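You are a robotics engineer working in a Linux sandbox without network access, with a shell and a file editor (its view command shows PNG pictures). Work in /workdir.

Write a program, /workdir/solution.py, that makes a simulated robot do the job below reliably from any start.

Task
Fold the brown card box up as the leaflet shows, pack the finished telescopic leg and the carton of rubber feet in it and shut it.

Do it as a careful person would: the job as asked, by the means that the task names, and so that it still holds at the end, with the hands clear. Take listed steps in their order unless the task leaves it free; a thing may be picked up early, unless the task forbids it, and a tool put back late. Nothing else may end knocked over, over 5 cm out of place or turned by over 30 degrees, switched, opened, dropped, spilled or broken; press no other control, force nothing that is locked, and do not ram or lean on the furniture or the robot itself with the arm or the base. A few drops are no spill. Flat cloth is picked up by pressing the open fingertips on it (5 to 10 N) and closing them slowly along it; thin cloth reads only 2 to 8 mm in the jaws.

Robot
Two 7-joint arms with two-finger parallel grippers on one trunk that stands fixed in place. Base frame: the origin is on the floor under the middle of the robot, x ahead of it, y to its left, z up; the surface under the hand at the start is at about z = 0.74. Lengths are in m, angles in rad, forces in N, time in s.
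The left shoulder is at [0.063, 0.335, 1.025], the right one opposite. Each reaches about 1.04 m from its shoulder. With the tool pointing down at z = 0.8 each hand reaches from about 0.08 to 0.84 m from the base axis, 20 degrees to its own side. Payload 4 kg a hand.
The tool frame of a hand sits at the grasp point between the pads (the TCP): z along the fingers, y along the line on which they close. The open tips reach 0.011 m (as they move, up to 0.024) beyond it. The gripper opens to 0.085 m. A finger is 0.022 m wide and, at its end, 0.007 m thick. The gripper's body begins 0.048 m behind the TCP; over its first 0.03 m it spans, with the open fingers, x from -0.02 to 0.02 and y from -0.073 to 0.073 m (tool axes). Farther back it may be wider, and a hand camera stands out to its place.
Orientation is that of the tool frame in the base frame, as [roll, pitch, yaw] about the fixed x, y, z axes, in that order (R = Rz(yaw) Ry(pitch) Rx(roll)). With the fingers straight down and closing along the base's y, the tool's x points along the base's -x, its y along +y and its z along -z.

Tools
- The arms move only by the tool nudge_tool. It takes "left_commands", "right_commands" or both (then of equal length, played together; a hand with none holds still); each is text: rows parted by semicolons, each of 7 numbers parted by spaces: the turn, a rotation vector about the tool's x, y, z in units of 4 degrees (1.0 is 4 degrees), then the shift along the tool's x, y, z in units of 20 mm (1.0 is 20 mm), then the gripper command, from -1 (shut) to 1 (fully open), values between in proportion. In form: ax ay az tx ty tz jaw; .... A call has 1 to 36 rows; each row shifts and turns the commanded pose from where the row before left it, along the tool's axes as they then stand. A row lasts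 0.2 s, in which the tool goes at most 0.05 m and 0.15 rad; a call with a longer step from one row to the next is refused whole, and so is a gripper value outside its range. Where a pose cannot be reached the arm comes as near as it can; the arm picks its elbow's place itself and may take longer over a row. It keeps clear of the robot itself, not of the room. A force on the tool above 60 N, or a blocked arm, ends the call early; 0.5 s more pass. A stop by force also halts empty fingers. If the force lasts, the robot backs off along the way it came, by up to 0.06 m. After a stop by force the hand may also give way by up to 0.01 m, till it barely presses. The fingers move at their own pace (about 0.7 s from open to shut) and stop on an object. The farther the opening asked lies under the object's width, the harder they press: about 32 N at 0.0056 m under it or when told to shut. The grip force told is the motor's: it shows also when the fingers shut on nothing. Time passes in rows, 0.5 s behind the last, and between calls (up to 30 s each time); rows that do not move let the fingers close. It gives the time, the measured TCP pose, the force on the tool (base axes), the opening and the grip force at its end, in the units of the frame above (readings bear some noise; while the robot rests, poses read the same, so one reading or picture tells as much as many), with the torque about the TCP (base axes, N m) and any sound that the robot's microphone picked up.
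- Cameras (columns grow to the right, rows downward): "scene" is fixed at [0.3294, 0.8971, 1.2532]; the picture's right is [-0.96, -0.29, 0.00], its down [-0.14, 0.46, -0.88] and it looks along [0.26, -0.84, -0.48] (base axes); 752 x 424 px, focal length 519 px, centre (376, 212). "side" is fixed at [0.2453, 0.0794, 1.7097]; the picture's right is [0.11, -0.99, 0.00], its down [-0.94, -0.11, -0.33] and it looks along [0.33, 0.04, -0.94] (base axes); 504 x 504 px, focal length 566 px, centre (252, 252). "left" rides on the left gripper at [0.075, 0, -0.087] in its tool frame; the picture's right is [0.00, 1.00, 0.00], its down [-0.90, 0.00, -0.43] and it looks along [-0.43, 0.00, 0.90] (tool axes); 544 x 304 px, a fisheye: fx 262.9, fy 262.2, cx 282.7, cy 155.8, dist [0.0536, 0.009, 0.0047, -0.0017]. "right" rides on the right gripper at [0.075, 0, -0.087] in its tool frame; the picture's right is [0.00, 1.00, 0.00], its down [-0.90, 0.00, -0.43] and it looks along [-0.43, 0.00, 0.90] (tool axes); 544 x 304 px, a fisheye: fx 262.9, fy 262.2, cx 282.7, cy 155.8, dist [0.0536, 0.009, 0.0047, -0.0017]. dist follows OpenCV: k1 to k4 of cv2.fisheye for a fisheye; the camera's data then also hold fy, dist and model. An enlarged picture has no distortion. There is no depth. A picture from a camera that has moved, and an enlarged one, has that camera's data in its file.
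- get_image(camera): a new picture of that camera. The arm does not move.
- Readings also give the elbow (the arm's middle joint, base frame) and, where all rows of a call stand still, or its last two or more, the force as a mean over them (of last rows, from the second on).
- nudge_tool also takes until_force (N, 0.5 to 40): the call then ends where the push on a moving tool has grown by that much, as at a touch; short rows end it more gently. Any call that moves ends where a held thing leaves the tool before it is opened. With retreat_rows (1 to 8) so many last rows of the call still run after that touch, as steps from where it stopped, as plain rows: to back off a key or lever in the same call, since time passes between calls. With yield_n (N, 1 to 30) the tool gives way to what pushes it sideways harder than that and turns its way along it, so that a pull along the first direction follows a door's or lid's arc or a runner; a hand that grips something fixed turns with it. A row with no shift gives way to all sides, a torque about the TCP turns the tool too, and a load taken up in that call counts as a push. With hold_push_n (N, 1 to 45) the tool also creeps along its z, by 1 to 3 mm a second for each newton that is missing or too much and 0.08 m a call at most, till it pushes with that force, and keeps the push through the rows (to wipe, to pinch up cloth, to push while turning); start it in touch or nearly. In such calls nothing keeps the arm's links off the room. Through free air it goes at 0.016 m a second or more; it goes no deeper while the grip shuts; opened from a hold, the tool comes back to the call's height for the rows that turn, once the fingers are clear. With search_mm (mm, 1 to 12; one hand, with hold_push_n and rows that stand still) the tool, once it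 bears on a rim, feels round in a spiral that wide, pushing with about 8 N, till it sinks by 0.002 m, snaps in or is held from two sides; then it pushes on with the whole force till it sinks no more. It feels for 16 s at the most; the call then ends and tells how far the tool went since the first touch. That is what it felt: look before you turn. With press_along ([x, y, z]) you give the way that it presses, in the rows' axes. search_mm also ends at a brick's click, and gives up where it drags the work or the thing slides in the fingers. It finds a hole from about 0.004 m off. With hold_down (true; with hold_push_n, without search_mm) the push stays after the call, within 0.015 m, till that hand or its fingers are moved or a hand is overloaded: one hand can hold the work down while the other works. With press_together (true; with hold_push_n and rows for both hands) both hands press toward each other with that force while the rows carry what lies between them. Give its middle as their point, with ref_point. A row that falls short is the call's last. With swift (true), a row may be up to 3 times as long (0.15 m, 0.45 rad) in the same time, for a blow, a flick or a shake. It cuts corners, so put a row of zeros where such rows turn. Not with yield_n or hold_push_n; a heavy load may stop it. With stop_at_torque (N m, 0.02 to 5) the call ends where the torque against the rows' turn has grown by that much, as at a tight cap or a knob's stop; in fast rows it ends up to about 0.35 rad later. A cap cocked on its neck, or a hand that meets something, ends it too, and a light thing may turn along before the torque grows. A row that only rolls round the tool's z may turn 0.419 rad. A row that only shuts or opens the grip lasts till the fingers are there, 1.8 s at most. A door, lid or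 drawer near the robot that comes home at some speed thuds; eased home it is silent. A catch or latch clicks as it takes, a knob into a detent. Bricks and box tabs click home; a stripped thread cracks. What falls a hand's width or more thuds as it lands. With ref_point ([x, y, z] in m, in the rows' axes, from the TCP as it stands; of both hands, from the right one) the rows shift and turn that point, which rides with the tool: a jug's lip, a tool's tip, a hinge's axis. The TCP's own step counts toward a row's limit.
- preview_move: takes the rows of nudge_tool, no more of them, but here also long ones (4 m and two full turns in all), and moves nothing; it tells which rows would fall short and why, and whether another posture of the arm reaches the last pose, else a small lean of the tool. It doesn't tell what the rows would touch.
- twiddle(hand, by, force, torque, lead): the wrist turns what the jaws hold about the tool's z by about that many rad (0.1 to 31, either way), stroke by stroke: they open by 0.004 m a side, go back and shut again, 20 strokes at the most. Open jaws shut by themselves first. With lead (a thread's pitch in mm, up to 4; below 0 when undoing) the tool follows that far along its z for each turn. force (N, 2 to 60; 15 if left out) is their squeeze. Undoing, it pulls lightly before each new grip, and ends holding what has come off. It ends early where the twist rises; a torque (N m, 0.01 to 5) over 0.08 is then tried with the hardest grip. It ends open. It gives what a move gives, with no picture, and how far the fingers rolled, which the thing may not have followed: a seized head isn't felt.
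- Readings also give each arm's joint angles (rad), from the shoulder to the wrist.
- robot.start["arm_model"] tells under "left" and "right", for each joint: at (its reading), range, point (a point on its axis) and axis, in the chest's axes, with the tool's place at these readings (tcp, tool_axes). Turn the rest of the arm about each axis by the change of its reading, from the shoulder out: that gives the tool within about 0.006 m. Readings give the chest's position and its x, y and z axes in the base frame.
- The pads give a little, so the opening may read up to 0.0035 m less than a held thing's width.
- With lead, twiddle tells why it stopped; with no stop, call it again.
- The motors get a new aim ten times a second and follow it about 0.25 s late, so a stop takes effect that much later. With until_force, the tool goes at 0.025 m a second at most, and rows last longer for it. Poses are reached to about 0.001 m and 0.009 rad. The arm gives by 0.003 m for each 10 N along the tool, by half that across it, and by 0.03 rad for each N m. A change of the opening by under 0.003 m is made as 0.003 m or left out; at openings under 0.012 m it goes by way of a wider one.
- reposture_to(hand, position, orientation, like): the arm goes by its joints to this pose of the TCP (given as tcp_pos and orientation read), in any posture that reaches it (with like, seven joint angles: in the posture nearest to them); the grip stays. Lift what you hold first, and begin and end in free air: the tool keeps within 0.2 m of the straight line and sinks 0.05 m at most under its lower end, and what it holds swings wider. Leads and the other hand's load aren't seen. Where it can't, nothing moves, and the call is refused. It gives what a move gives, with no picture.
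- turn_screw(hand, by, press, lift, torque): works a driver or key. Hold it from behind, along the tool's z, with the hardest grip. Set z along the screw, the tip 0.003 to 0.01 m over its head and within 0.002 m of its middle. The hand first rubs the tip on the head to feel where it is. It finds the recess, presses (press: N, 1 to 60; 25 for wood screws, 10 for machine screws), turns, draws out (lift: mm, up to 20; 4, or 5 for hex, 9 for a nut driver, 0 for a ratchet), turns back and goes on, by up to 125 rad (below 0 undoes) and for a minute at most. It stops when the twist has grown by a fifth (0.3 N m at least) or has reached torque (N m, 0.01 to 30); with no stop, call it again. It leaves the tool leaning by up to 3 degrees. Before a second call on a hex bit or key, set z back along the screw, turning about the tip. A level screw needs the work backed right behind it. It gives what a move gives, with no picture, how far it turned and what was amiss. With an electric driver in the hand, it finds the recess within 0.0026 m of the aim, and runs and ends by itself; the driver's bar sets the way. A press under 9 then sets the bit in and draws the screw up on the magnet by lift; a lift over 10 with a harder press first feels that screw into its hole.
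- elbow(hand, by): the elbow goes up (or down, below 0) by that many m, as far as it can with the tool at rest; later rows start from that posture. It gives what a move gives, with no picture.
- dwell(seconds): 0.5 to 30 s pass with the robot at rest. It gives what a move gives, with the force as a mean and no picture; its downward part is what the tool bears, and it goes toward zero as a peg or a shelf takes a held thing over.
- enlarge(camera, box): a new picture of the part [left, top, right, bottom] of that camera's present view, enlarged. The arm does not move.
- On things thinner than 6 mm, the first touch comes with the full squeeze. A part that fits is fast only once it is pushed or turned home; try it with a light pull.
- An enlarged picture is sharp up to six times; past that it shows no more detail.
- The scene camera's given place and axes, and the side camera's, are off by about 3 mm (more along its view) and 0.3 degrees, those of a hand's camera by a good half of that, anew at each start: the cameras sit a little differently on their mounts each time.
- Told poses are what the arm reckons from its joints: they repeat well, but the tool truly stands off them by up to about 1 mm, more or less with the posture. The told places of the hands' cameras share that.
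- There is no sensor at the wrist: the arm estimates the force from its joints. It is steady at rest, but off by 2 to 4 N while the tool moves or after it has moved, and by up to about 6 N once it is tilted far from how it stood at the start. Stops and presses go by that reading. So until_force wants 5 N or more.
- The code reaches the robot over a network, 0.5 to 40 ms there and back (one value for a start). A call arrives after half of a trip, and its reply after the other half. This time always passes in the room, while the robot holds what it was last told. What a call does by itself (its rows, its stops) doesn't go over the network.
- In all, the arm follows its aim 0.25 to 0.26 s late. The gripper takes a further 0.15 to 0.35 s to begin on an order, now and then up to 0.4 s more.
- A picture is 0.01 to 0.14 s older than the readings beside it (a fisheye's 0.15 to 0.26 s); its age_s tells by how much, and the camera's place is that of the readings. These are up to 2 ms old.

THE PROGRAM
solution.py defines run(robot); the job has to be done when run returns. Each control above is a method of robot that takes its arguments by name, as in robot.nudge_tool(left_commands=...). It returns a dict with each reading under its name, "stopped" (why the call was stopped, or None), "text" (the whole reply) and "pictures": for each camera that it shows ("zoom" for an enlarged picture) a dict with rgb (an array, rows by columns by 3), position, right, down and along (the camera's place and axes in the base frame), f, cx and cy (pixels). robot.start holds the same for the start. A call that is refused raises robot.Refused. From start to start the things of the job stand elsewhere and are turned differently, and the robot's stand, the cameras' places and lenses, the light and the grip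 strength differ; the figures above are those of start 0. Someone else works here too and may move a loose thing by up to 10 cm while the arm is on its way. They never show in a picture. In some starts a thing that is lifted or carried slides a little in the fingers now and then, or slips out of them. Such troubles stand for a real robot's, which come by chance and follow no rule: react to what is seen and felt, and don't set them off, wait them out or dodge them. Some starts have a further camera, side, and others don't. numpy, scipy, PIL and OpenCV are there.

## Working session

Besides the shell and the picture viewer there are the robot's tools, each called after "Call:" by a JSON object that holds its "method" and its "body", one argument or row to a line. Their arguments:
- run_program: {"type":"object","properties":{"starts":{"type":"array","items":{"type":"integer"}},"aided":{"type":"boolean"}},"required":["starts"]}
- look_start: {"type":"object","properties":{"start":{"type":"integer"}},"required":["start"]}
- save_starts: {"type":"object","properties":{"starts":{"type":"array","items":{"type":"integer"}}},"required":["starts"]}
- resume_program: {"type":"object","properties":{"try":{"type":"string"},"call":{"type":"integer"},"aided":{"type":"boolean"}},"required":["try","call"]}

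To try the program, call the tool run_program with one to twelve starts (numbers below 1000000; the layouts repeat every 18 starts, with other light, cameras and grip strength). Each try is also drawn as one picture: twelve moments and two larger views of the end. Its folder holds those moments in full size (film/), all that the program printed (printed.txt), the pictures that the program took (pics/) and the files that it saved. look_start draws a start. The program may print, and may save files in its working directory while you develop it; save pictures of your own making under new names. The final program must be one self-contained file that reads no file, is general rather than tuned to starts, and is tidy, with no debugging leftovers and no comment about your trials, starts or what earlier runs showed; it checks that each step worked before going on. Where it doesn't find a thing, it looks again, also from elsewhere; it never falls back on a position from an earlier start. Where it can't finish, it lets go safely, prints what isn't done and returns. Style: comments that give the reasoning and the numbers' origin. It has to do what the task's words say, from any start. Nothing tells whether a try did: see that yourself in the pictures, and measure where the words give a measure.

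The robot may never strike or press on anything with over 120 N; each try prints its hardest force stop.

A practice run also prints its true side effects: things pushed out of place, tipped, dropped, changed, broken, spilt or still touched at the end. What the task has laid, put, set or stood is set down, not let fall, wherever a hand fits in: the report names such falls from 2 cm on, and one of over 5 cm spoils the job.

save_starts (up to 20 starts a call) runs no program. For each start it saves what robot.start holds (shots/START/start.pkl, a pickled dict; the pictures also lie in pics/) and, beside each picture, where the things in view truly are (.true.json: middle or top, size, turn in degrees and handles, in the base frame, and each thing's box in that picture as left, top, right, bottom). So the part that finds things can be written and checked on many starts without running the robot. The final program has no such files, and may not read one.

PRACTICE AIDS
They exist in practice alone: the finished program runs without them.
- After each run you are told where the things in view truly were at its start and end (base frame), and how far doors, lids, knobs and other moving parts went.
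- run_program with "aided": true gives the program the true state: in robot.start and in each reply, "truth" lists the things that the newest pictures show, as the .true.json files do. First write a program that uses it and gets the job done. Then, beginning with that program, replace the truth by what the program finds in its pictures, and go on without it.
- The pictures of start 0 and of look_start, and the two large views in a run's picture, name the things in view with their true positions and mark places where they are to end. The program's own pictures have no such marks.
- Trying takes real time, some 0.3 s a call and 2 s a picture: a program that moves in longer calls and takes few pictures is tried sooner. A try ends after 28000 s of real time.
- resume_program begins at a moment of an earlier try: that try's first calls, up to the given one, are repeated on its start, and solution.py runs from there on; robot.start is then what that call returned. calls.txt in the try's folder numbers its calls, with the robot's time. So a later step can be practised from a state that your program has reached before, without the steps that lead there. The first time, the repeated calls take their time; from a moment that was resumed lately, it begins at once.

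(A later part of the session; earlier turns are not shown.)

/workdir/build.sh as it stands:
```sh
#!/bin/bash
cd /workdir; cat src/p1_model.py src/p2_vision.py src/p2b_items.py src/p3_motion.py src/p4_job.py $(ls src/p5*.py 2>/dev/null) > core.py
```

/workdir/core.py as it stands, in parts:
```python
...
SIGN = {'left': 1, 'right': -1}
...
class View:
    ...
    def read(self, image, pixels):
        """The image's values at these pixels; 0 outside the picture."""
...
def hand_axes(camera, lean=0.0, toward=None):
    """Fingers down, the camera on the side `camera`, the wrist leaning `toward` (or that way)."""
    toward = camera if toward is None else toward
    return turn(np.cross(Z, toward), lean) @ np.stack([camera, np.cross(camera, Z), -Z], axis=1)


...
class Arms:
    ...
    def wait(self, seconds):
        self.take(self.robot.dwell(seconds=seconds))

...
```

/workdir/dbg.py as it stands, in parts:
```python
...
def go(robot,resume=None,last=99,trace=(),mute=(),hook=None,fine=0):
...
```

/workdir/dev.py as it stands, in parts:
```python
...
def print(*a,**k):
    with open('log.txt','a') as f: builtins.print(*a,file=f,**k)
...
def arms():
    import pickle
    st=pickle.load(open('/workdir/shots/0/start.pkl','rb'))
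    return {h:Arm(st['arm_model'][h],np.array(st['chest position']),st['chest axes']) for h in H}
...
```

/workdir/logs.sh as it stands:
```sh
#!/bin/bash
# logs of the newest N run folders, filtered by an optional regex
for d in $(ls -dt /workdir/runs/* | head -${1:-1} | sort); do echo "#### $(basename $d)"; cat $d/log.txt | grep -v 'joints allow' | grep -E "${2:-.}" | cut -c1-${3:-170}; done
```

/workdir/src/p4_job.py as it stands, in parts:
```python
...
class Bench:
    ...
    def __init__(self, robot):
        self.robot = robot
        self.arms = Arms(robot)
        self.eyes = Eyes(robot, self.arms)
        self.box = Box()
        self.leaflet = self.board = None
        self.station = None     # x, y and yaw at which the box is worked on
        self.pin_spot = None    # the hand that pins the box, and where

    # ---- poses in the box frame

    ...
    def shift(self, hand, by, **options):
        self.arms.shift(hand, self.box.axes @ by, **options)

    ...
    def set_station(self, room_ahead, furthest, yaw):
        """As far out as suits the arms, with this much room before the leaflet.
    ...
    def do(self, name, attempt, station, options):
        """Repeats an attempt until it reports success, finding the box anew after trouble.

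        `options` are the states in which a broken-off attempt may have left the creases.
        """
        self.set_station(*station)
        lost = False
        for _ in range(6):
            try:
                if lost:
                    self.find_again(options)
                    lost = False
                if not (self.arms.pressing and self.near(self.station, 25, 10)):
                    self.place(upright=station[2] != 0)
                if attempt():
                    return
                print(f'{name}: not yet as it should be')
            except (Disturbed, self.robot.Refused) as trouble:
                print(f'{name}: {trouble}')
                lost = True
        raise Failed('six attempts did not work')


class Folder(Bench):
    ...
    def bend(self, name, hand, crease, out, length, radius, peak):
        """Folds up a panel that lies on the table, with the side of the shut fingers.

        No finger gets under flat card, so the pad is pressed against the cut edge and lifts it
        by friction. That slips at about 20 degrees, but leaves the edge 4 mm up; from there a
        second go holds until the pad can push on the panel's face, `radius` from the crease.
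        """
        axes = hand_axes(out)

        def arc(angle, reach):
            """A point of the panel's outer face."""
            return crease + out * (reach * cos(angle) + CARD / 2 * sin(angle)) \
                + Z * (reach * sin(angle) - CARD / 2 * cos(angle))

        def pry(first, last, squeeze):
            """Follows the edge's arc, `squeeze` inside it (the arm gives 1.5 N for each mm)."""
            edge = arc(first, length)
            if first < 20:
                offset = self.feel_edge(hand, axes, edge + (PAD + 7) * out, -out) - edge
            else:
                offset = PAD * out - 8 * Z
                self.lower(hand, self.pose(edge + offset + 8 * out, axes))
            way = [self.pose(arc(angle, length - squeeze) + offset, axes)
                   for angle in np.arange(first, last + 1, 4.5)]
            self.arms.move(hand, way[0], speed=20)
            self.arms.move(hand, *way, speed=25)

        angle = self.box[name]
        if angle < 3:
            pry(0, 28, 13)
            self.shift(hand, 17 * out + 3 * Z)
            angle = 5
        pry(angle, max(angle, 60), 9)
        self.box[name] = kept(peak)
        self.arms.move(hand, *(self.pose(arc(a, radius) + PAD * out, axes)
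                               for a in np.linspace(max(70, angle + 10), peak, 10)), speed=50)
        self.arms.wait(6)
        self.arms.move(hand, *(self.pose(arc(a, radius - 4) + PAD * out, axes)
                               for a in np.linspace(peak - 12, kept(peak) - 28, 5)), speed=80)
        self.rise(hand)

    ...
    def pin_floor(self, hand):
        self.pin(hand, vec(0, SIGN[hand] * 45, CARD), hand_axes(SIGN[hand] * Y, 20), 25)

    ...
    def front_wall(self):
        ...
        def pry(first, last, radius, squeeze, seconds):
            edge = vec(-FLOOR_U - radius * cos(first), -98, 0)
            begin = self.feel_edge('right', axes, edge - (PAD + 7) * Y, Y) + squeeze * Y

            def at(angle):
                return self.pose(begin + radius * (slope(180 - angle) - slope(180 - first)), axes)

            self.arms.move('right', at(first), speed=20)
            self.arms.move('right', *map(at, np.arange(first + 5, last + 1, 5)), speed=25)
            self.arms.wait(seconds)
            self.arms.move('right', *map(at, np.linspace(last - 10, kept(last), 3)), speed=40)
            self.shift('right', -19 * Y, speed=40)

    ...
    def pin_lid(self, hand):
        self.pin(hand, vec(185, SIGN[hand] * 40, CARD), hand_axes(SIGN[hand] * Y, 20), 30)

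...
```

```bash
cd /workdir; ./logs.sh 1 . 120 | sed 's/ g[0-9]* box\(.*\) 33 /\1 /' | sed -n '8,50p'
```

```text
  . 353 R(199 -155 -0)F(1 3 1)w0G32 10 1 38 
  . 354 R(199 -148 0)F(-1 -1 -1)w0G31 10 1 38 
  . 355 R(200 -148 0)F(-4 -15 3)w0G31 11 -0 38 
  . 356 R(200 -147 -0)F(-2 -14 -0)w0G30 11 -0 38 
  . 357 R(200 -147 5)F(-1 -13 -3)w0G31 11 -0 38 rlw=6
  . 358 R(201 -146 10)F(-2 -14 -2)w0G31 11 -0 38 rlw=13
  . 359 R(201 -145 13)F(-2 -14 -2)w0G31 11 -0 38 rlw=17
  . 360 R(198 -149 17)F(-1 1 -2)w0G32 11 -0 38 rlw=1
  . 361 R(199 -150 149)F(-1 -0 -2)w0G32 11 -0 38 rlw=1
  . 362 R(198 -156 147)F(-1 0 -0)w0G32 11 -0 38 rlw=1
  . 363 R(198 -156 5)F(-1 0 -0)w0G32 11 -0 38 rlw=1
  . 364 R(198 -155 -0)F(-2 -1 -2)w0G32 11 -0 38 rlw=1
  . 365 R(198 -155 0)F(-2 -1 -2)w0G32 11 -0 38 rlw=1
  . 366 R(198 -147 0)F(-2 -0 -1)w0G32 11 -0 38 rlw=1
  . 367 R(199 -147 -0)F(-4 -11 4)w0G31 11 -0 38 
  . 368 R(199 -147 0)F(-3 -11 -0)w0G31 11 -0 38 rlw=1
  . 369 R(199 -147 5)F(-3 -11 -1)w0G31 11 -0 38 rlw=7
  . 370 R(199 -146 10)F(-3 -12 -3)w0G31 12 -0 38 rlw=14
  . 371 R(199 -143 16)F(-4 -13 -1)w0G31 12 -0 38 rlw=23
  . 372 R(199 -140 23)F(-3 -14 2)w0G31 12 -0 38 rlw=32
  . 373 R(201 -129 29)F(0 -7 3)w0G32 12 -0 38 rlw=55
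  . 374 R(200 -125 30)F(1 -4 1)w0G31 12 -0 38 rlw=60
  . 375 R(198 -113 38)F(0 -3 -1)w0G31 12 -0 38 rlw=78
  . 376 R(198 -101 39)F(-1 -3 -1)w0G31 12 -0 38 rlw=94
  . 377 R(198 -89 37)F(-0 -3 -0)w0G30 12 -0 38 rlw=112
  . 378 R(198 -78 31)F(1 -2 0)w0G31 12 -0 38 rlw=130
  . 379 R(198 -70 23)F(1 -1 1)w0G31 12 -0 38 rlw=147
  . 381 R(198 -88 32)F(-0 -0 -3)w0G32 12 -0 38 rlw=117
  . 382 R(198 -110 36)F(0 2 -1)w0G32 12 -0 38 rlw=86
  . 383 R(198 -119 31)F(0 1 -0)w0G32 12 -0 38 rlw=86
  . 384 R(197 -122 149)F(-1 0 -1)w0G32 12 -0 38 rlw=86
  loc 388 [398.3 189.1   0.6] err [-1.  -0.9  0.1] hits 283 0.99 x1 rw 86/86
  CHECK right wing True got 82 true 86 from 63: 55 52 25 23 32 57 85 88 72 40 18 8 7
  RESULT True
  done 388 R(196 -122 149)F(-1 0 -0)w0G32 12 1 38 rlw=86
  worst gap 162@379 joint 32rj6@385 elbowy -109@362 j6 44@355
== end call 388 real=38
```

```bash
cd /workdir; python - <<'EOF'
p='/workdir/src/p4_job.py'; s=open(p).read()
s=s.replace("""            pry(0, 28, 13)
            self.shift(hand, 17 * out + 3 * Z)
            angle = 5
        pry(angle, max(angle, 60), 9)""","""            pry(0, 36, 13 + self.effort)
            self.arms.wait(1.5)
            self.shift(hand, 22 * out, speed=50)
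            angle = 5
        pry(angle, max(angle, 60), 10 + self.effort)""")
s=s.replace("""        No finger gets under flat card, so the pad is pressed against the cut edge and lifts it
        by friction. That slips at about 20 degrees, but leaves the edge 4 mm up; from there a
        second go holds until the pad can push on the panel's face, `radius` from the crease.""","""        No finger gets under flat card, so the pad is pressed against the cut edge with 14 N or
        more and lifts it by friction. That may slip, but leaves the edge off the table; from there
        a second go holds until the pad can push on the panel's face, `radius` from the crease.""")
s=s.replace("(the arm gives 1.5 N for each mm)","(the arm gives 1.1 to 2 N a mm)")
s=s.replace("Y, Y) + squeeze * Y","Y, Y)\n            begin += (squeeze + self.effort) * Y")
s=s.replace("self.shift('right', -19 * Y, speed=40)","self.shift('right', -(19 + self.effort) * Y, speed=40)")
s=s.replace("hand_axes(SIGN[hand] * Y, 20), 25)","hand_axes(SIGN[hand] * Y, 20), 30)")
s=s.replace("""        self.pin_spot = None    # the hand that pins the box, and where
""","""        self.pin_spot = None    # the hand that pins the box, and where
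        self.effort = 0.0       # how much deeper a finger presses, after attempts that slipped
""")
s=s.replace("""        self.set_station(*station)
        lost = False
""","""        self.set_station(*station)
        lost, self.effort = False, 0.0
""")
s=s.replace("""                print(f'{name}: not yet as it should be')
""","""                print(f'{name}: not yet as it should be')
                self.effort = min(self.effort + 2.5, 7.5)
""")
open(p,'w').write(s)
EOF
./build.sh; cat > solution.py <<'EOF'
import sys; sys.path.insert(0,'/workdir')
import dbg
def run(robot): dbg.go(robot,resume=('056_start3',13),mute=('ear','side','wing','top','inner'))
EOF
```

```text
(no output)
```

Call:
{"method": "resume_program", "body": {
  "try": "056_start3",
  "call": 375,
  "aided": true
}}

```text
start 3: the program ran to its end; ended at 816 s after 123 calls; force stops 0; side effects: none; picture: runs/060_start3/film.png
truly, at the start (base frame, m): brown card box middle [0.427, 0.155, 0.741], turned -84.0 degrees; finished telescopic leg middle [0.339, -0.197, 0.76], turned 91.0 degrees; brown card box inside top [0.429, 0.155, 0.743], turned -84.0 degrees; carton of rubber feet middle [0.401, -0.199, 0.76], turned 91.0 degrees; brown card box left back ear middle [0.506, 0.287, 0.741], turned to 0.0 degrees (shut 90.0, open 0.0); brown card box left side middle [0.414, 0.277, 0.741], turned to 0.0 degrees (shut 90.0, open 0.0); brown card box back wall middle [0.52, 0.164, 0.741], turned to -0.0 degrees (shut 90.0, open 0.0); brown card box left lid wing middle [0.599, 0.285, 0.741], turned to 0.0 degrees (shut 90.0, open 0.0); brown card box lid middle [0.607, 0.174, 0.741], turned to -0.0 degrees (shut 90.0, open 0.0); brown card box left front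 ear middle [0.322, 0.267, 0.741], turned to -0.0 degrees (shut 90.0, open 0.0); brown card box front wall middle [0.334, 0.145, 0.741], turned to -0.0 degrees (shut 90.0, open 0.0); order board middle [0.371, -0.19, 0.752], turned 1.0 degrees; brown card box wall top middle [0.305, 0.142, 0.741], turned to -0.0 degrees (shut 90.0, open 0.0); brown card box right back ear middle [0.532, 0.042, 0.741], turned to 0.0 degrees (shut 90.0, open 0.0); brown card box lid flap middle [0.69, 0.182, 0.741], turned to 0.0 degrees (shut 90.0, open 0.0); brown card box right side middle [0.44, 0.032, 0.741], turned to 0.0 degrees (shut 90.0, open 0.0)
truly, at the end (base frame, m): brown card box middle [0.427, 0.187, 0.741], turned -50.0 degrees; finished telescopic leg middle [0.457, 0.212, 0.754], turned 130.0 degrees; brown card box inside top [0.428, 0.188, 0.743], turned -50.0 degrees; carton of rubber feet middle [0.42, 0.181, 0.754], turned 130.0 degrees; brown card box left back ear middle [0.433, 0.279, 0.768], turned to 89.5 degrees (shut 90.0, open 0.0); brown card box right lid wing middle [0.49, 0.119, 0.775], turned to 88.1 degrees (shut 90.0, open 0.0); brown card box right side middle [0.489, 0.113, 0.768], turned to 89.9 degrees (shut 90.0, open 0.0); brown card box back wall middle [0.479, 0.231, 0.768], turned to 87.6 degrees (shut 90.0, open 0.0); brown card box left lid wing middle [0.371, 0.261, 0.775], turned to 88.1 degrees (shut 90.0, open 0.0); brown card box wall top middle [0.378, 0.146, 0.795], turned to 86.0 degrees (shut 90.0, open 0.0); brown card box left side middle [0.365, 0.261, 0.768], turned to 90.1 degrees (shut 90.0, open 0.0); brown card box lid middle [0.433, 0.192, 0.795], turned to 92.3 degrees (shut 90.0, open 0.0); brown card box lid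 flap middle [0.385, 0.152, 0.773], turned to 87.4 degrees (shut 90.0, open 0.0); brown card box inner wall middle [0.381, 0.149, 0.769], turned to 93.2 degrees (shut 90.0, open 0.0); brown card box front wall middle [0.376, 0.144, 0.768], turned to 89.5 degrees (shut 90.0, open 0.0); brown card box right back ear middle [0.519, 0.176, 0.768], turned to 89.5 degrees (shut 90.0, open 0.0)
truly, parts that move: brown card box left back ear turns from 90 (shut) to 0 (open) degrees: 0 at the start, -39.6 to 150.4 on the way, 89.5 at the end; brown card box left side turns from 90 (shut) to 0 (open) degrees: 0 at the start, 0 to 149.7 on the way, 90.1 at the end; brown card box back wall turns from 90 (shut) to 0 (open) degrees: -0 at the start, -1.4 to 90.5 on the way, 87.6 at the end; brown card box left lid wing turns from 90 (shut) to 0 (open) degrees: 0 at the start, -0.1 to 150.4 on the way, 88.1 at the end; brown card box lid turns from 90 (shut) to 0 (open) degrees: -0 at the start, -0.4 to 92.3 on the way, 92.3 at the end; brown card box left front ear turns from 90 (shut) to 0 (open) degrees: -0 at the start, -39.7 to 147.7 on the way, 89.6 at the end; brown card box front wall turns from 90 (shut) to 0 (open) degrees: -0 at the start, -0 to 90.6 on the way, 89.5 at the end; brown card box wall top turns from 90 (shut) to 0 (open) degrees: -0 at the start, -0 to 98.4 on the way, 86 at the end
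```

```bash
cd /workdir; ./logs.sh 1 . 140 | head -70
```

```text
#### 060_start3
== step 13 leg and carton packed call 375 t=644 real=0
  loc 381 [413.8 189.    0.9] err [-1.6 -1.   0.4] hits 108 0.99 x1 f 32/32
  loc 392 [428.2 189.1  39.8] err [-1.2 -0.2 -0.2] hits 228 1.00 x1 bw 34/35
   leg search 400 36 true [ 339. -197.  760.  271.    0.] err [ 0. -1. -2. -1.  0.]
   leg search 406 49 true [ 339. -197.  760.  271.    0.] err [ 0. -1. -2. -1.  0.]
   leg fit 406 55 true [ 339. -197.  760.  271.    0.] err [0.  2.  0.  0.  1.5]
   leg fit 410 53 true [ 339. -197.  760.  271.    0.] err [0.5 1.5 0.  0.5 1.5]
  inhand 414 fin [-2.9  0.1 16.1] tilt 1 w 16.0
  loc 421 [428.3 190.7  39.9] err [-0.1  1.  -0.1] hits 375 0.92 x1 bw 35/35
   leg fit 421 32 true [430. 187. 827. 310.   2.] err [-0.2  0.1 -1.9 -0.2  1. ]
   leg fit 421 50 true [430. 187. 827. 310.   2.] err [ 0.6  2.3  6.  -0.2  5. ]
  loc 428 [428.8 191.2  40. ] err [ 0.6  1.1 -0. ] hits 289 0.88 x1 bw 35/35
   leg fit 428 59 true [459. 214. 754. 310.   0.] err [-1.4  2.   0.  -0.5  0. ]
   carton search 435 49 true [ 401. -199.  760.  271.    0.] err [ 4.  1. -2. -1.  0.]
   carton search 441 38 true [ 401. -199.  760.  271.    0.] err [ 4. -2. -2. -1.  0.]
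   carton fit 441 53 true [ 401. -199.  760.  271.    0.] err [ 0.5 -1.5  0.5  1.   3.5]
   carton fit 445 43 true [ 401. -199.  760.  271.    0.] err [ 0.5 -2.   0.5  1.   3.5]
  inhand 449 car [1.2 0.3 9.4] tilt 4 w 63.2
  inhand 450 car [ 0.9  0.8 14. ] tilt 4 w 63.2
  loc 456 [429.3 189.6  39.9] err [ 0.  -0.5 -0.1] hits 370 0.95 x1 bw 35/35
  loc 463 [429.5 190.1  40. ] err [ 0.4 -0.2 -0. ] hits 251 0.94 x1 bw 35/35
   leg fit 463 61 true [459. 214. 754. 310.   0.] err [ 0.3  0.4  0.  -0.   0. ]
   carton fit 463 75 true [423. 184. 754. 310.   0.] err [ 0.6  0.4  0.5 -0.   0. ]
  done 463 L(153 199 200)F(1 -1 1)w0G21 R(-10 -0 177)F(2 -1 -0)w76G0  box -0 0 1 0 bw=35 fw=90 lf=59
  worst gap 168@377 joint 13rj4@412 elbowy -329@401 j6 18@413
== step 14 lid shut call 463 t=757 real=69
  loc 471 [429.3 190.5  39.9] err [ 0.6  0.2 -0.1] hits 207 0.87 x1 bw 35/35
  loc 481 [428.7 188.9  40.1] err [-0.9 -0.7  0.1] hits 270 0.94 x1 f 60/59 l 61/62
  loc 498 [426.  186.9  40. ] err [-0.9  0.5 -0.1] hits 317 0.98 x1 bw 87/88 f 88/87 l 92/92
  done 498 L(144 105 149)F(2 -1 0)w0G21 R(-76 -156 151)F(1 1 -1)w0G21  box 1 -1 1 0 bw=88 fw=90 l=92 lf=87
  worst gap 181@485 joint 17lj6@472 elbowy -222@465 j6 23@486
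== end call 498 real=107
```

```bash
cd /workdir; ls; cat build.sh; wc -l src/*.py core.py dbg.py; cat solution.py
```

```text
__pycache__
build.sh
core.py
core_053.py
dbg.py
dev.py
it.py
last.sh
logs.sh
m_scene0.png
m_scene1.png
m_side0.png
m_side1.png
mos.py
pics
rect.py
runs
shots
solution.py
src
start0
steps.py
steps_039.py
t_dims.py
t_hand.py
t_items.py
top.py
v1.png
v2.png
vt.py
#!/bin/bash
cd /workdir; cat src/p1_model.py src/p2_vision.py src/p2b_items.py src/p3_motion.py src/p4_job.py $(ls src/p5*.py 2>/dev/null) > core.py
   190 src/p1_model.py
   313 src/p2_vision.py
   104 src/p2b_items.py
   214 src/p3_motion.py
   589 src/p4_job.py
   188 src/p5_pack.py
  1598 core.py
   149 dbg.py
  3345 total
import sys; sys.path.insert(0,'/workdir')
import dbg
def run(robot): dbg.go(robot,resume=('056_start3',13),mute=('ear','side','wing','top','inner'))
```

```bash
cd /workdir; cat src/p1_model.py src/p3_motion.py
```

```text
"""Fold the card box as the leaflet shows, pack the leg and the carton, and shut the lid.

Lengths are in mm and angles in degrees; metres and radians appear only where the robot is
called. The box frame has its origin on the table under the middle of the box's floor, u toward
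the lid, v to the left and z up.

Card springs back: a crease that is held for 5 s keeps about 0.635 * (its angle - 9.5 degrees).
So a panel that has to stand upright by itself is bent to about 145 degrees.
"""
import copy
import itertools
import re

import cv2
import numpy as np
from scipy.spatial.transform import Rotation

X, Y, Z = np.eye(3)
HANDS = ('left', 'right')
SIGN = {'left': 1, 'right': -1}
OTHER = {'left': 'right', 'right': 'left'}
TABLE = 740.0         # height of the table's top


class Failed(Exception):
    """A step did not work and could not be put right."""


class Disturbed(Exception):
    """Something is not where it was expected; the step has to be begun again."""


def cos(angle):
    return np.cos(np.radians(angle))


def sin(angle):
    return np.sin(np.radians(angle))


def wrap(angle):
    return (angle + 180.0) % 360.0 - 180.0


def vec(*parts):
    return np.array(parts, float)


def unit(vector):
    return vector / np.linalg.norm(vector, axis=-1, keepdims=True).clip(1e-9)


def turn(axis, angle):
    """The matrix of a turn about a unit axis."""
    k = np.array([[0, -axis[2], axis[1]], [axis[2], 0, -axis[0]], [-axis[1], axis[0], 0]])
    return np.eye(3) + sin(angle) * k + (1 - cos(angle)) * k @ k


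def slope(angle):
    """The direction in the u-z plane that rises by this angle from +u."""
    return vec(cos(angle), 0, sin(angle))


# --------------------------------------------------------------------------------------------
# The box as a tree of hinged panels. The sizes are measured on the flat blank, from above.
# --------------------------------------------------------------------------------------------

CARD = 3.0            # thickness; the creases turn about the card's middle plane
FLOOR_U = 66.5        # front and back creases
FLOOR_V = 96.5        # side creases
EAR_U = 63.5          # creases of the ears
WALL = 53.2           # front and back wall, crease to crease
SIDE = 53.5           # side wall, crease to edge
TOP = 6.3             # the strip between the front wall and the inner wall
LID = 122.8           # lid, crease to crease
WING_V = 91.5         # creases of the lid's wings
TONGUE = 46.0         # wings and flap, crease to edge
BACK_CREASE = vec(FLOOR_U, 0, CARD / 2)


def _panels():
    """name -> (parent, a point of its crease, direction away from the crease, outline)."""
    def mirrored(*half):
        return [*half, *((u, -v) for u, v in reversed(half))]

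    front, lid = -FLOOR_U - WALL, FLOOR_U + WALL
    inner, flap = front - TOP, lid + LID
    panels = {
        'floor': (None, (FLOOR_U, 0), -X, mirrored((FLOOR_U, FLOOR_V), (-FLOOR_U, FLOOR_V))),
        'front wall': ('floor', (-FLOOR_U, 0), -X, mirrored((-FLOOR_U, 98), (front, 98))),
        'wall top': ('front wall', (front, 0), -X, mirrored((front, 94), (inner, 94))),
        'inner wall': ('wall top', (inner, 0), -X, mirrored(
            (inner, 94), (-177.5, 91), (-177.5, 70), (-180.5, 69), (-180.5, 38), (-177.5, 37))),
        'back wall': (None, (FLOOR_U, 0), X, mirrored((FLOOR_U, 96), (lid, 96))),
        'lid': ('back wall', (lid, 0), X, mirrored((lid, 92), (flap, 92))),
        'flap': ('lid', (flap, 0), X, mirrored((flap, 87.5), (flap + TONGUE, 76))),
    }
    wing = [(126, WING_V), (128, 101), (134, 111), (145, 120), (160, 129.5), (176, 137.5),
            (219.5, 137.5), (236.5, WING_V)]
    side = [(EAR_U, FLOOR_V), (EAR_U, 150), (-EAR_U, 150), (-EAR_U, FLOOR_V)]
    ear = [(EAR_U, 99.5), (123.5, 99.5), (123.5, 138), (103, 148), (EAR_U, 148)]
    for hand, s in SIGN.items():
        panels[f'{hand} wing'] = ('lid', (0, s * WING_V), s * Y, [(u, s * v) for u, v in wing])
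        panels[f'{hand} side'] = ('floor', (0, s * FLOOR_V), s * Y, [(u, s * v) for u, v in side])
        for end, e in (('front', -1), ('back', 1)):
            panels[f'{hand} {end} ear'] = (f'{hand} side', (e * EAR_U, 0), e * X,
                                           [(e * u, s * v) for u, v in ear])
    return panels


PANELS = _panels()
NAMES = list(PANELS)


class Samples:
    """Points of the flat blank: along every panel's edges, and spread over its face."""

    def __init__(self, edge_step=7.0, face_step=24.0):
        rim, self.edges, self.outlines, face = [], [], [], []
        for index, (_, _, _, outline) in enumerate(PANELS.values()):
            corners, first = np.array(outline, float), len(rim)
            for a, b in zip(corners, np.roll(corners, -1, axis=0)):
                steps = max(2, round(np.linalg.norm(b - a) / edge_step))
                self.edges.append(slice(len(rim), len(rim) + steps + 1))
                rim += [(*(a + (b - a) * k / steps), index, 0 < k < steps)
                        for k in range(steps + 1)]
            self.outlines.append(slice(first, len(rim)))
            low, high = corners.min(0), corners.max(0)
            face += [(u, v, index)
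                     for u in np.arange(low[0] + 10, high[0] - 4, face_step)
                     for v in np.arange(low[1] + 10, high[1] - 4, face_step)
                     if cv2.pointPolygonTest(corners.astype(np.float32), (u, v), True) > 4]
        rim, face = np.array(rim), np.array(face)
        self.rim = np.stack([np.c_[rim[:, :2], np.full(len(rim), z)] for z in (0, CARD)])
        self.rim_panel = rim[:, 2].astype(int)
        self.between_corners = np.flatnonzero(rim[:, 3])
        self.face = np.c_[face[:, :2], np.full(len(face), CARD / 2)]
        self.face_panel = face[:, 2].astype(int)


SAMPLES = Samples()


class Box:
    """Where the box is and how far each crease is bent.

    The floor and the back wall both count from the table, about the crease between them, so
    the tray can be tipped while the lid lies flat.
    """

    def __init__(self):
        self.state = np.zeros(3 + len(NAMES))     # x, y, yaw and the creases

    def __getitem__(self, name):
        return self.state[3 + NAMES.index(name)]

    def __setitem__(self, name, angle):
        self.state[3 + NAMES.index(name)] = angle

    def at(self, *pose):
        """The same box at another x, y and yaw."""
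        other = copy.deepcopy(self)
        other.state[:3] = pose
        return other

    @property
    def yaw(self):
        return self.state[2]

    @property
    def origin(self):
        return vec(*self.state[:2], TABLE)

    @property
    def axes(self):
        return turn(Z, self.yaw)

    def place(self, points, panels):
        """Carries points of the flat blank along with their panels, into the base frame."""
        turns, shifts = np.zeros((len(NAMES), 3, 3)), np.zeros((len(NAMES), 3))
        for index, (parent, crease, away, _) in enumerate(PANELS.values()):
            up = NAMES.index(parent) if parent else None
            axes, origin = (turns[up], shifts[up]) if parent else (self.axes, self.origin)
            bend = turn((away[1], -away[0], 0), self.state[3 + index])
            pivot = vec(*crease, CARD / 2)
            turns[index], shifts[index] = axes @ bend, origin + axes @ (pivot - bend @ pivot)
        return np.einsum('nij,...nj->...ni', turns[panels], points) + shifts[panels]

    def rim(self):
        return self.place(SAMPLES.rim, SAMPLES.rim_panel)


# --------------------------------------------------------------------------------------------
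# Moving. A pose is that of the point midway between the fingertips, which is what touches.
# --------------------------------------------------------------------------------------------

OPEN = 85.0           # the gripper's full opening
PAD = 11.0            # half the width of a finger
ROW = 0.2             # seconds
MAX_ROWS = 36


def tip_reach(gap):
    """How far the tips stand beyond the TCP: the fingers swing on an arc as they open."""
    return np.interp(gap, [0, 20, 40, 60, 85], [24, 23.8, 22, 18.6, 11])


def hand_axes(camera, lean=0.0, toward=None):
    """Fingers down, the camera on the side `camera`, the wrist leaning `toward` (or that way)."""
    toward = camera if toward is None else toward
    return turn(np.cross(Z, toward), lean) @ np.stack([camera, np.cross(camera, Z), -Z], axis=1)


class Pose:
    def __init__(self, tip, axes, gap=0.0):
        self.tip, self.axes, self.gap = np.array(tip, float), axes, gap

    @property
    def tcp(self):
        return self.tip - self.axes[:, 2] * tip_reach(self.gap)

    def shifted(self, by):
        return Pose(self.tip + by, self.axes, self.gap)

    def at_height(self, height):
        return Pose((*self.tip[:2], TABLE + height), self.axes, self.gap)

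    def opened(self, gap):
        """Another opening, with the TCP where it is."""
        return Pose(self.tcp + self.axes[:, 2] * tip_reach(gap), self.axes, gap)


class Arms:
    """Turns poses into rows. Rows are relative, so the commanded poses are tracked here."""

    def __init__(self, robot):
        self.robot, self.now = robot, robot.start
        self.aim = {hand: self.measured(hand) for hand in HANDS}
        self.pressing = set()     # hands that keep up a push (hold_down)
        self.holding = False      # whether something is being carried
        self.heard = ''

    def measured(self, hand):
        axes = Rotation.from_euler('xyz', self.now[f'{hand}_orientation']).as_matrix()
        gap = float(np.clip(self.width(hand), 0, OPEN))
        return Pose(1000 * vec(*self.now[f'{hand}_tcp_pos']) + axes[:, 2] * tip_reach(gap),
                    axes, gap)

    def width(self, hand):
        return 1000 * self.now[f'{hand}_gripper_width']

    def force(self, hand):
        return vec(*self.now[f'{hand}_contact_force'])

    def height(self, hand):
        return self.measured(hand).tip[2] - TABLE

    def sync(self, *hands):
        """Takes the measured poses as the commanded ones; the asked openings stay."""
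        for hand in hands:
            self.aim[hand] = self.measured(hand).opened(self.aim[hand].gap)

    def take(self, reply):
        self.now = reply
        self.heard += ''.join(line for line in reply['text'].split('\n') if 'heard' in line)

    def wait(self, seconds):
        self.take(self.robot.dwell(seconds=seconds))

    def settle(self):
        """A hand camera's picture is up to 0.26 s older than the pose that comes with it."""
        self.wait(0.5)

    def _rows(self, hand, way, counts):
        """A hand's rows, each with the pose after it; `counts` rows lead to each pose."""
        rows = []
        for begin, goal, count in zip([self.aim[hand], *way], way, counts):
            swing = Rotation.from_matrix(begin.axes.T @ goal.axes).as_rotvec() / count
            shift, axes = (goal.tcp - begin.tcp) / count, begin.axes
            for k in range(1, count + 1):
                # The rows' units: 4 degrees, 20 mm, and -1 to 1 from shut to open.
                numbers = [*np.degrees(swing) / 4, *axes.T @ shift / 20, 2 * goal.gap / OPEN - 1]
                axes = begin.axes @ Rotation.from_rotvec(k * swing).as_matrix()
                tip = begin.tcp + k * shift + axes[:, 2] * tip_reach(goal.gap)
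                rows.append((' '.join(f'{number:.4f}' for number in numbers),
                             Pose(tip, axes, goal.gap)))
        return rows

    def _play(self, ways, speed, spin, options):
        """Plays the hands' ways in step. Tells why it stopped, and how many poses were passed."""
        def seconds(a, b):
            angle = Rotation.from_matrix(a.axes.T @ b.axes).magnitude()
            return max(np.linalg.norm(b.tcp - a.tcp) / speed, np.degrees(angle) / spin)

        times = np.max([list(map(seconds, [self.aim[hand], *way], way))
                        for hand, way in ways.items()], axis=0)
        counts = np.ceil(times / ROW - 1e-6).clip(1).astype(int)
        rows = {hand: self._rows(hand, way, counts) for hand, way in ways.items()}
        for first in range(0, counts.sum(), MAX_ROWS):
            parts = {hand: rows[hand][first:first + MAX_ROWS] for hand in ways}
            self.take(self.robot.nudge_tool(**options, **{
                f'{hand}_commands': '; '.join(row for row, _ in parts[hand]) for hand in ways}))
            self.aim.update({hand: parts[hand][-1][1] for hand in ways})
            why = self.now['stopped'] or ('out of reach' in self.now['text'] and 'out of reach')
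            if why or 'hold_push_n' in options:
                self.sync(*HANDS)     # the robot, too, starts afresh from where the hands are
            if why:
                row = re.search(r'row (\d+)', why)
                return why, int((counts.cumsum() < first + int(row[1] if row else 1)).sum())
        return '', len(counts)

    def move_both(self, ways, speed=150.0, spin=35.0, still=0, **options):
        """Moves hands through lists of poses, at mm/s and degrees/s. True if a touch stopped it."""
        self.pressing -= set(ways)
        ways = {hand: [*way, *[way[-1]] * still] for hand, way in ways.items()}
        for _ in range(6):
            why, passed = self._play(ways, speed, spin, options)
            # Card that gives way between the fingers is reported as a lost grip; that is no harm.
            if self.holding or 'left the tool' not in why:
                break
            ways = {hand: way[min(passed, len(way) - 1):] for hand, way in ways.items()}
        if why and not ('until_force' in options and 'changed' in why):
            raise Disturbed(why)
        return bool(why)

    def move(self, hand, *way, **options):
        return self.move_both({hand: way}, **options)

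    def shift(self, hand, by, **options):
        return self.move(hand, self.aim[hand].shifted(by), **options)

    def set_gap(self, hand, gap):
        """The fingers take up to 0.75 s to start and 0.7 s to travel."""
        self.move(hand, self.aim[hand].opened(gap), still=5)

    def feel(self, hand, by, force=6.0, speed=12.0):
        """Creeps along `by` until it touches; says whether it did."""
        return self.shift(hand, by, until_force=force, speed=speed)

    def press(self, hand, force):
        """Keeps pushing straight down until this hand is moved again."""
        self.move(hand, self.aim[hand], still=4, hold_push_n=force, hold_down=True,
                  press_along=[float(part) for part in self.aim[hand].axes.T @ -Z])
        self.pressing.add(hand)

    def rise(self, hand, height):
        """Straight up. A pressing hand's aim lies 0.6 mm/N under it, so it is read anew."""
        if hand in self.pressing:
            self.shift(hand, 32 * Z, speed=80)
            self.sync(hand)
        if self.aim[hand].tip[2] < TABLE + height - 1:
            self.move(hand, self.aim[hand].at_height(height))

    def bearing(self, hand, pose):
        """The direction from the shoulder to the pose, and the camera's side counted from that."""
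        bearing, side = (np.degrees(np.arctan2(way[1], way[0]))
                         for way in (pose.tcp - self.shoulder(hand), pose.axes[:, 0]))
        return bearing, wrap(side - bearing)

    def travel(self, hand, pose):
        """Goes through free air, never turning the camera past the shoulder: joint 7 ends there."""
        begin = self.aim[hand]
        roll = self.bearing(hand, pose)[1] - self.bearing(hand, begin)[1]
        halfway = Pose((begin.tip + pose.tip) / 2, turn(Z, roll / 2) @ begin.axes, pose.gap)
        self.move(hand, *([halfway] if abs(roll) > 130 else []), pose)

    def reposture(self, hand, pose):
        """Goes to the pose with the elbow up, right over the line from shoulder to wrist.

        Joint 1 then points at the hand and joint 7 counts the camera's side from that line,
        which keeps it away from its stops.
        """
        bearing, roll = np.radians(self.bearing(hand, pose)) * np.sign(self.model(hand)['axis'][0][2])
        self.take(self.robot.reposture_to(
            hand=hand, position=[float(part) for part in pose.tcp / 1000],
            orientation=[float(a) for a in Rotation.from_matrix(pose.axes).as_euler('xyz')],
            like=[float(bearing), 0.5, 0.0, 1.5, 0.0, 1.2, float(roll)]))
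        self.sync(hand)

    def model(self, hand):
        return self.robot.start['arm_model'][hand]

    def shoulder(self, hand):
        return 1000 * (vec(*self.now['chest position'])
                       + vec(*self.model(hand)['point'][1]) @ np.array(self.now['chest axes']))

    def spheres(self, camera):
        """Balls that cover the arms and hands, to blank them out of a camera's pictures."""
        balls = []
        for hand in HANDS:
            pose = self.measured(hand)
            across, along, down = pose.axes.T
            for side in (-1, 1):
                finger = pose.tip + side * (pose.gap / 2 + 4) * along
                balls += [(finger - back * down, 13) for back in (6, 18, 30, 42)]
            if hand == camera:
                continue
            wrist, elbow = pose.tcp - 310 * down, 1000 * vec(*self.now[f'{hand}_elbow'])
            balls += [(pose.tcp - 60 * down + side * 35 * along, 35) for side in (-1, 1)]
            balls += [(pose.tcp - 87 * down + 75 * across, 28)]
            for a, b in ((pose.tcp - 110 * down, wrist), (wrist, elbow),
                         (elbow, self.shoulder(hand))):
                balls += [(a + (b - a) * share, 62) for share in np.linspace(0, 1, 9)]
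        return balls
```

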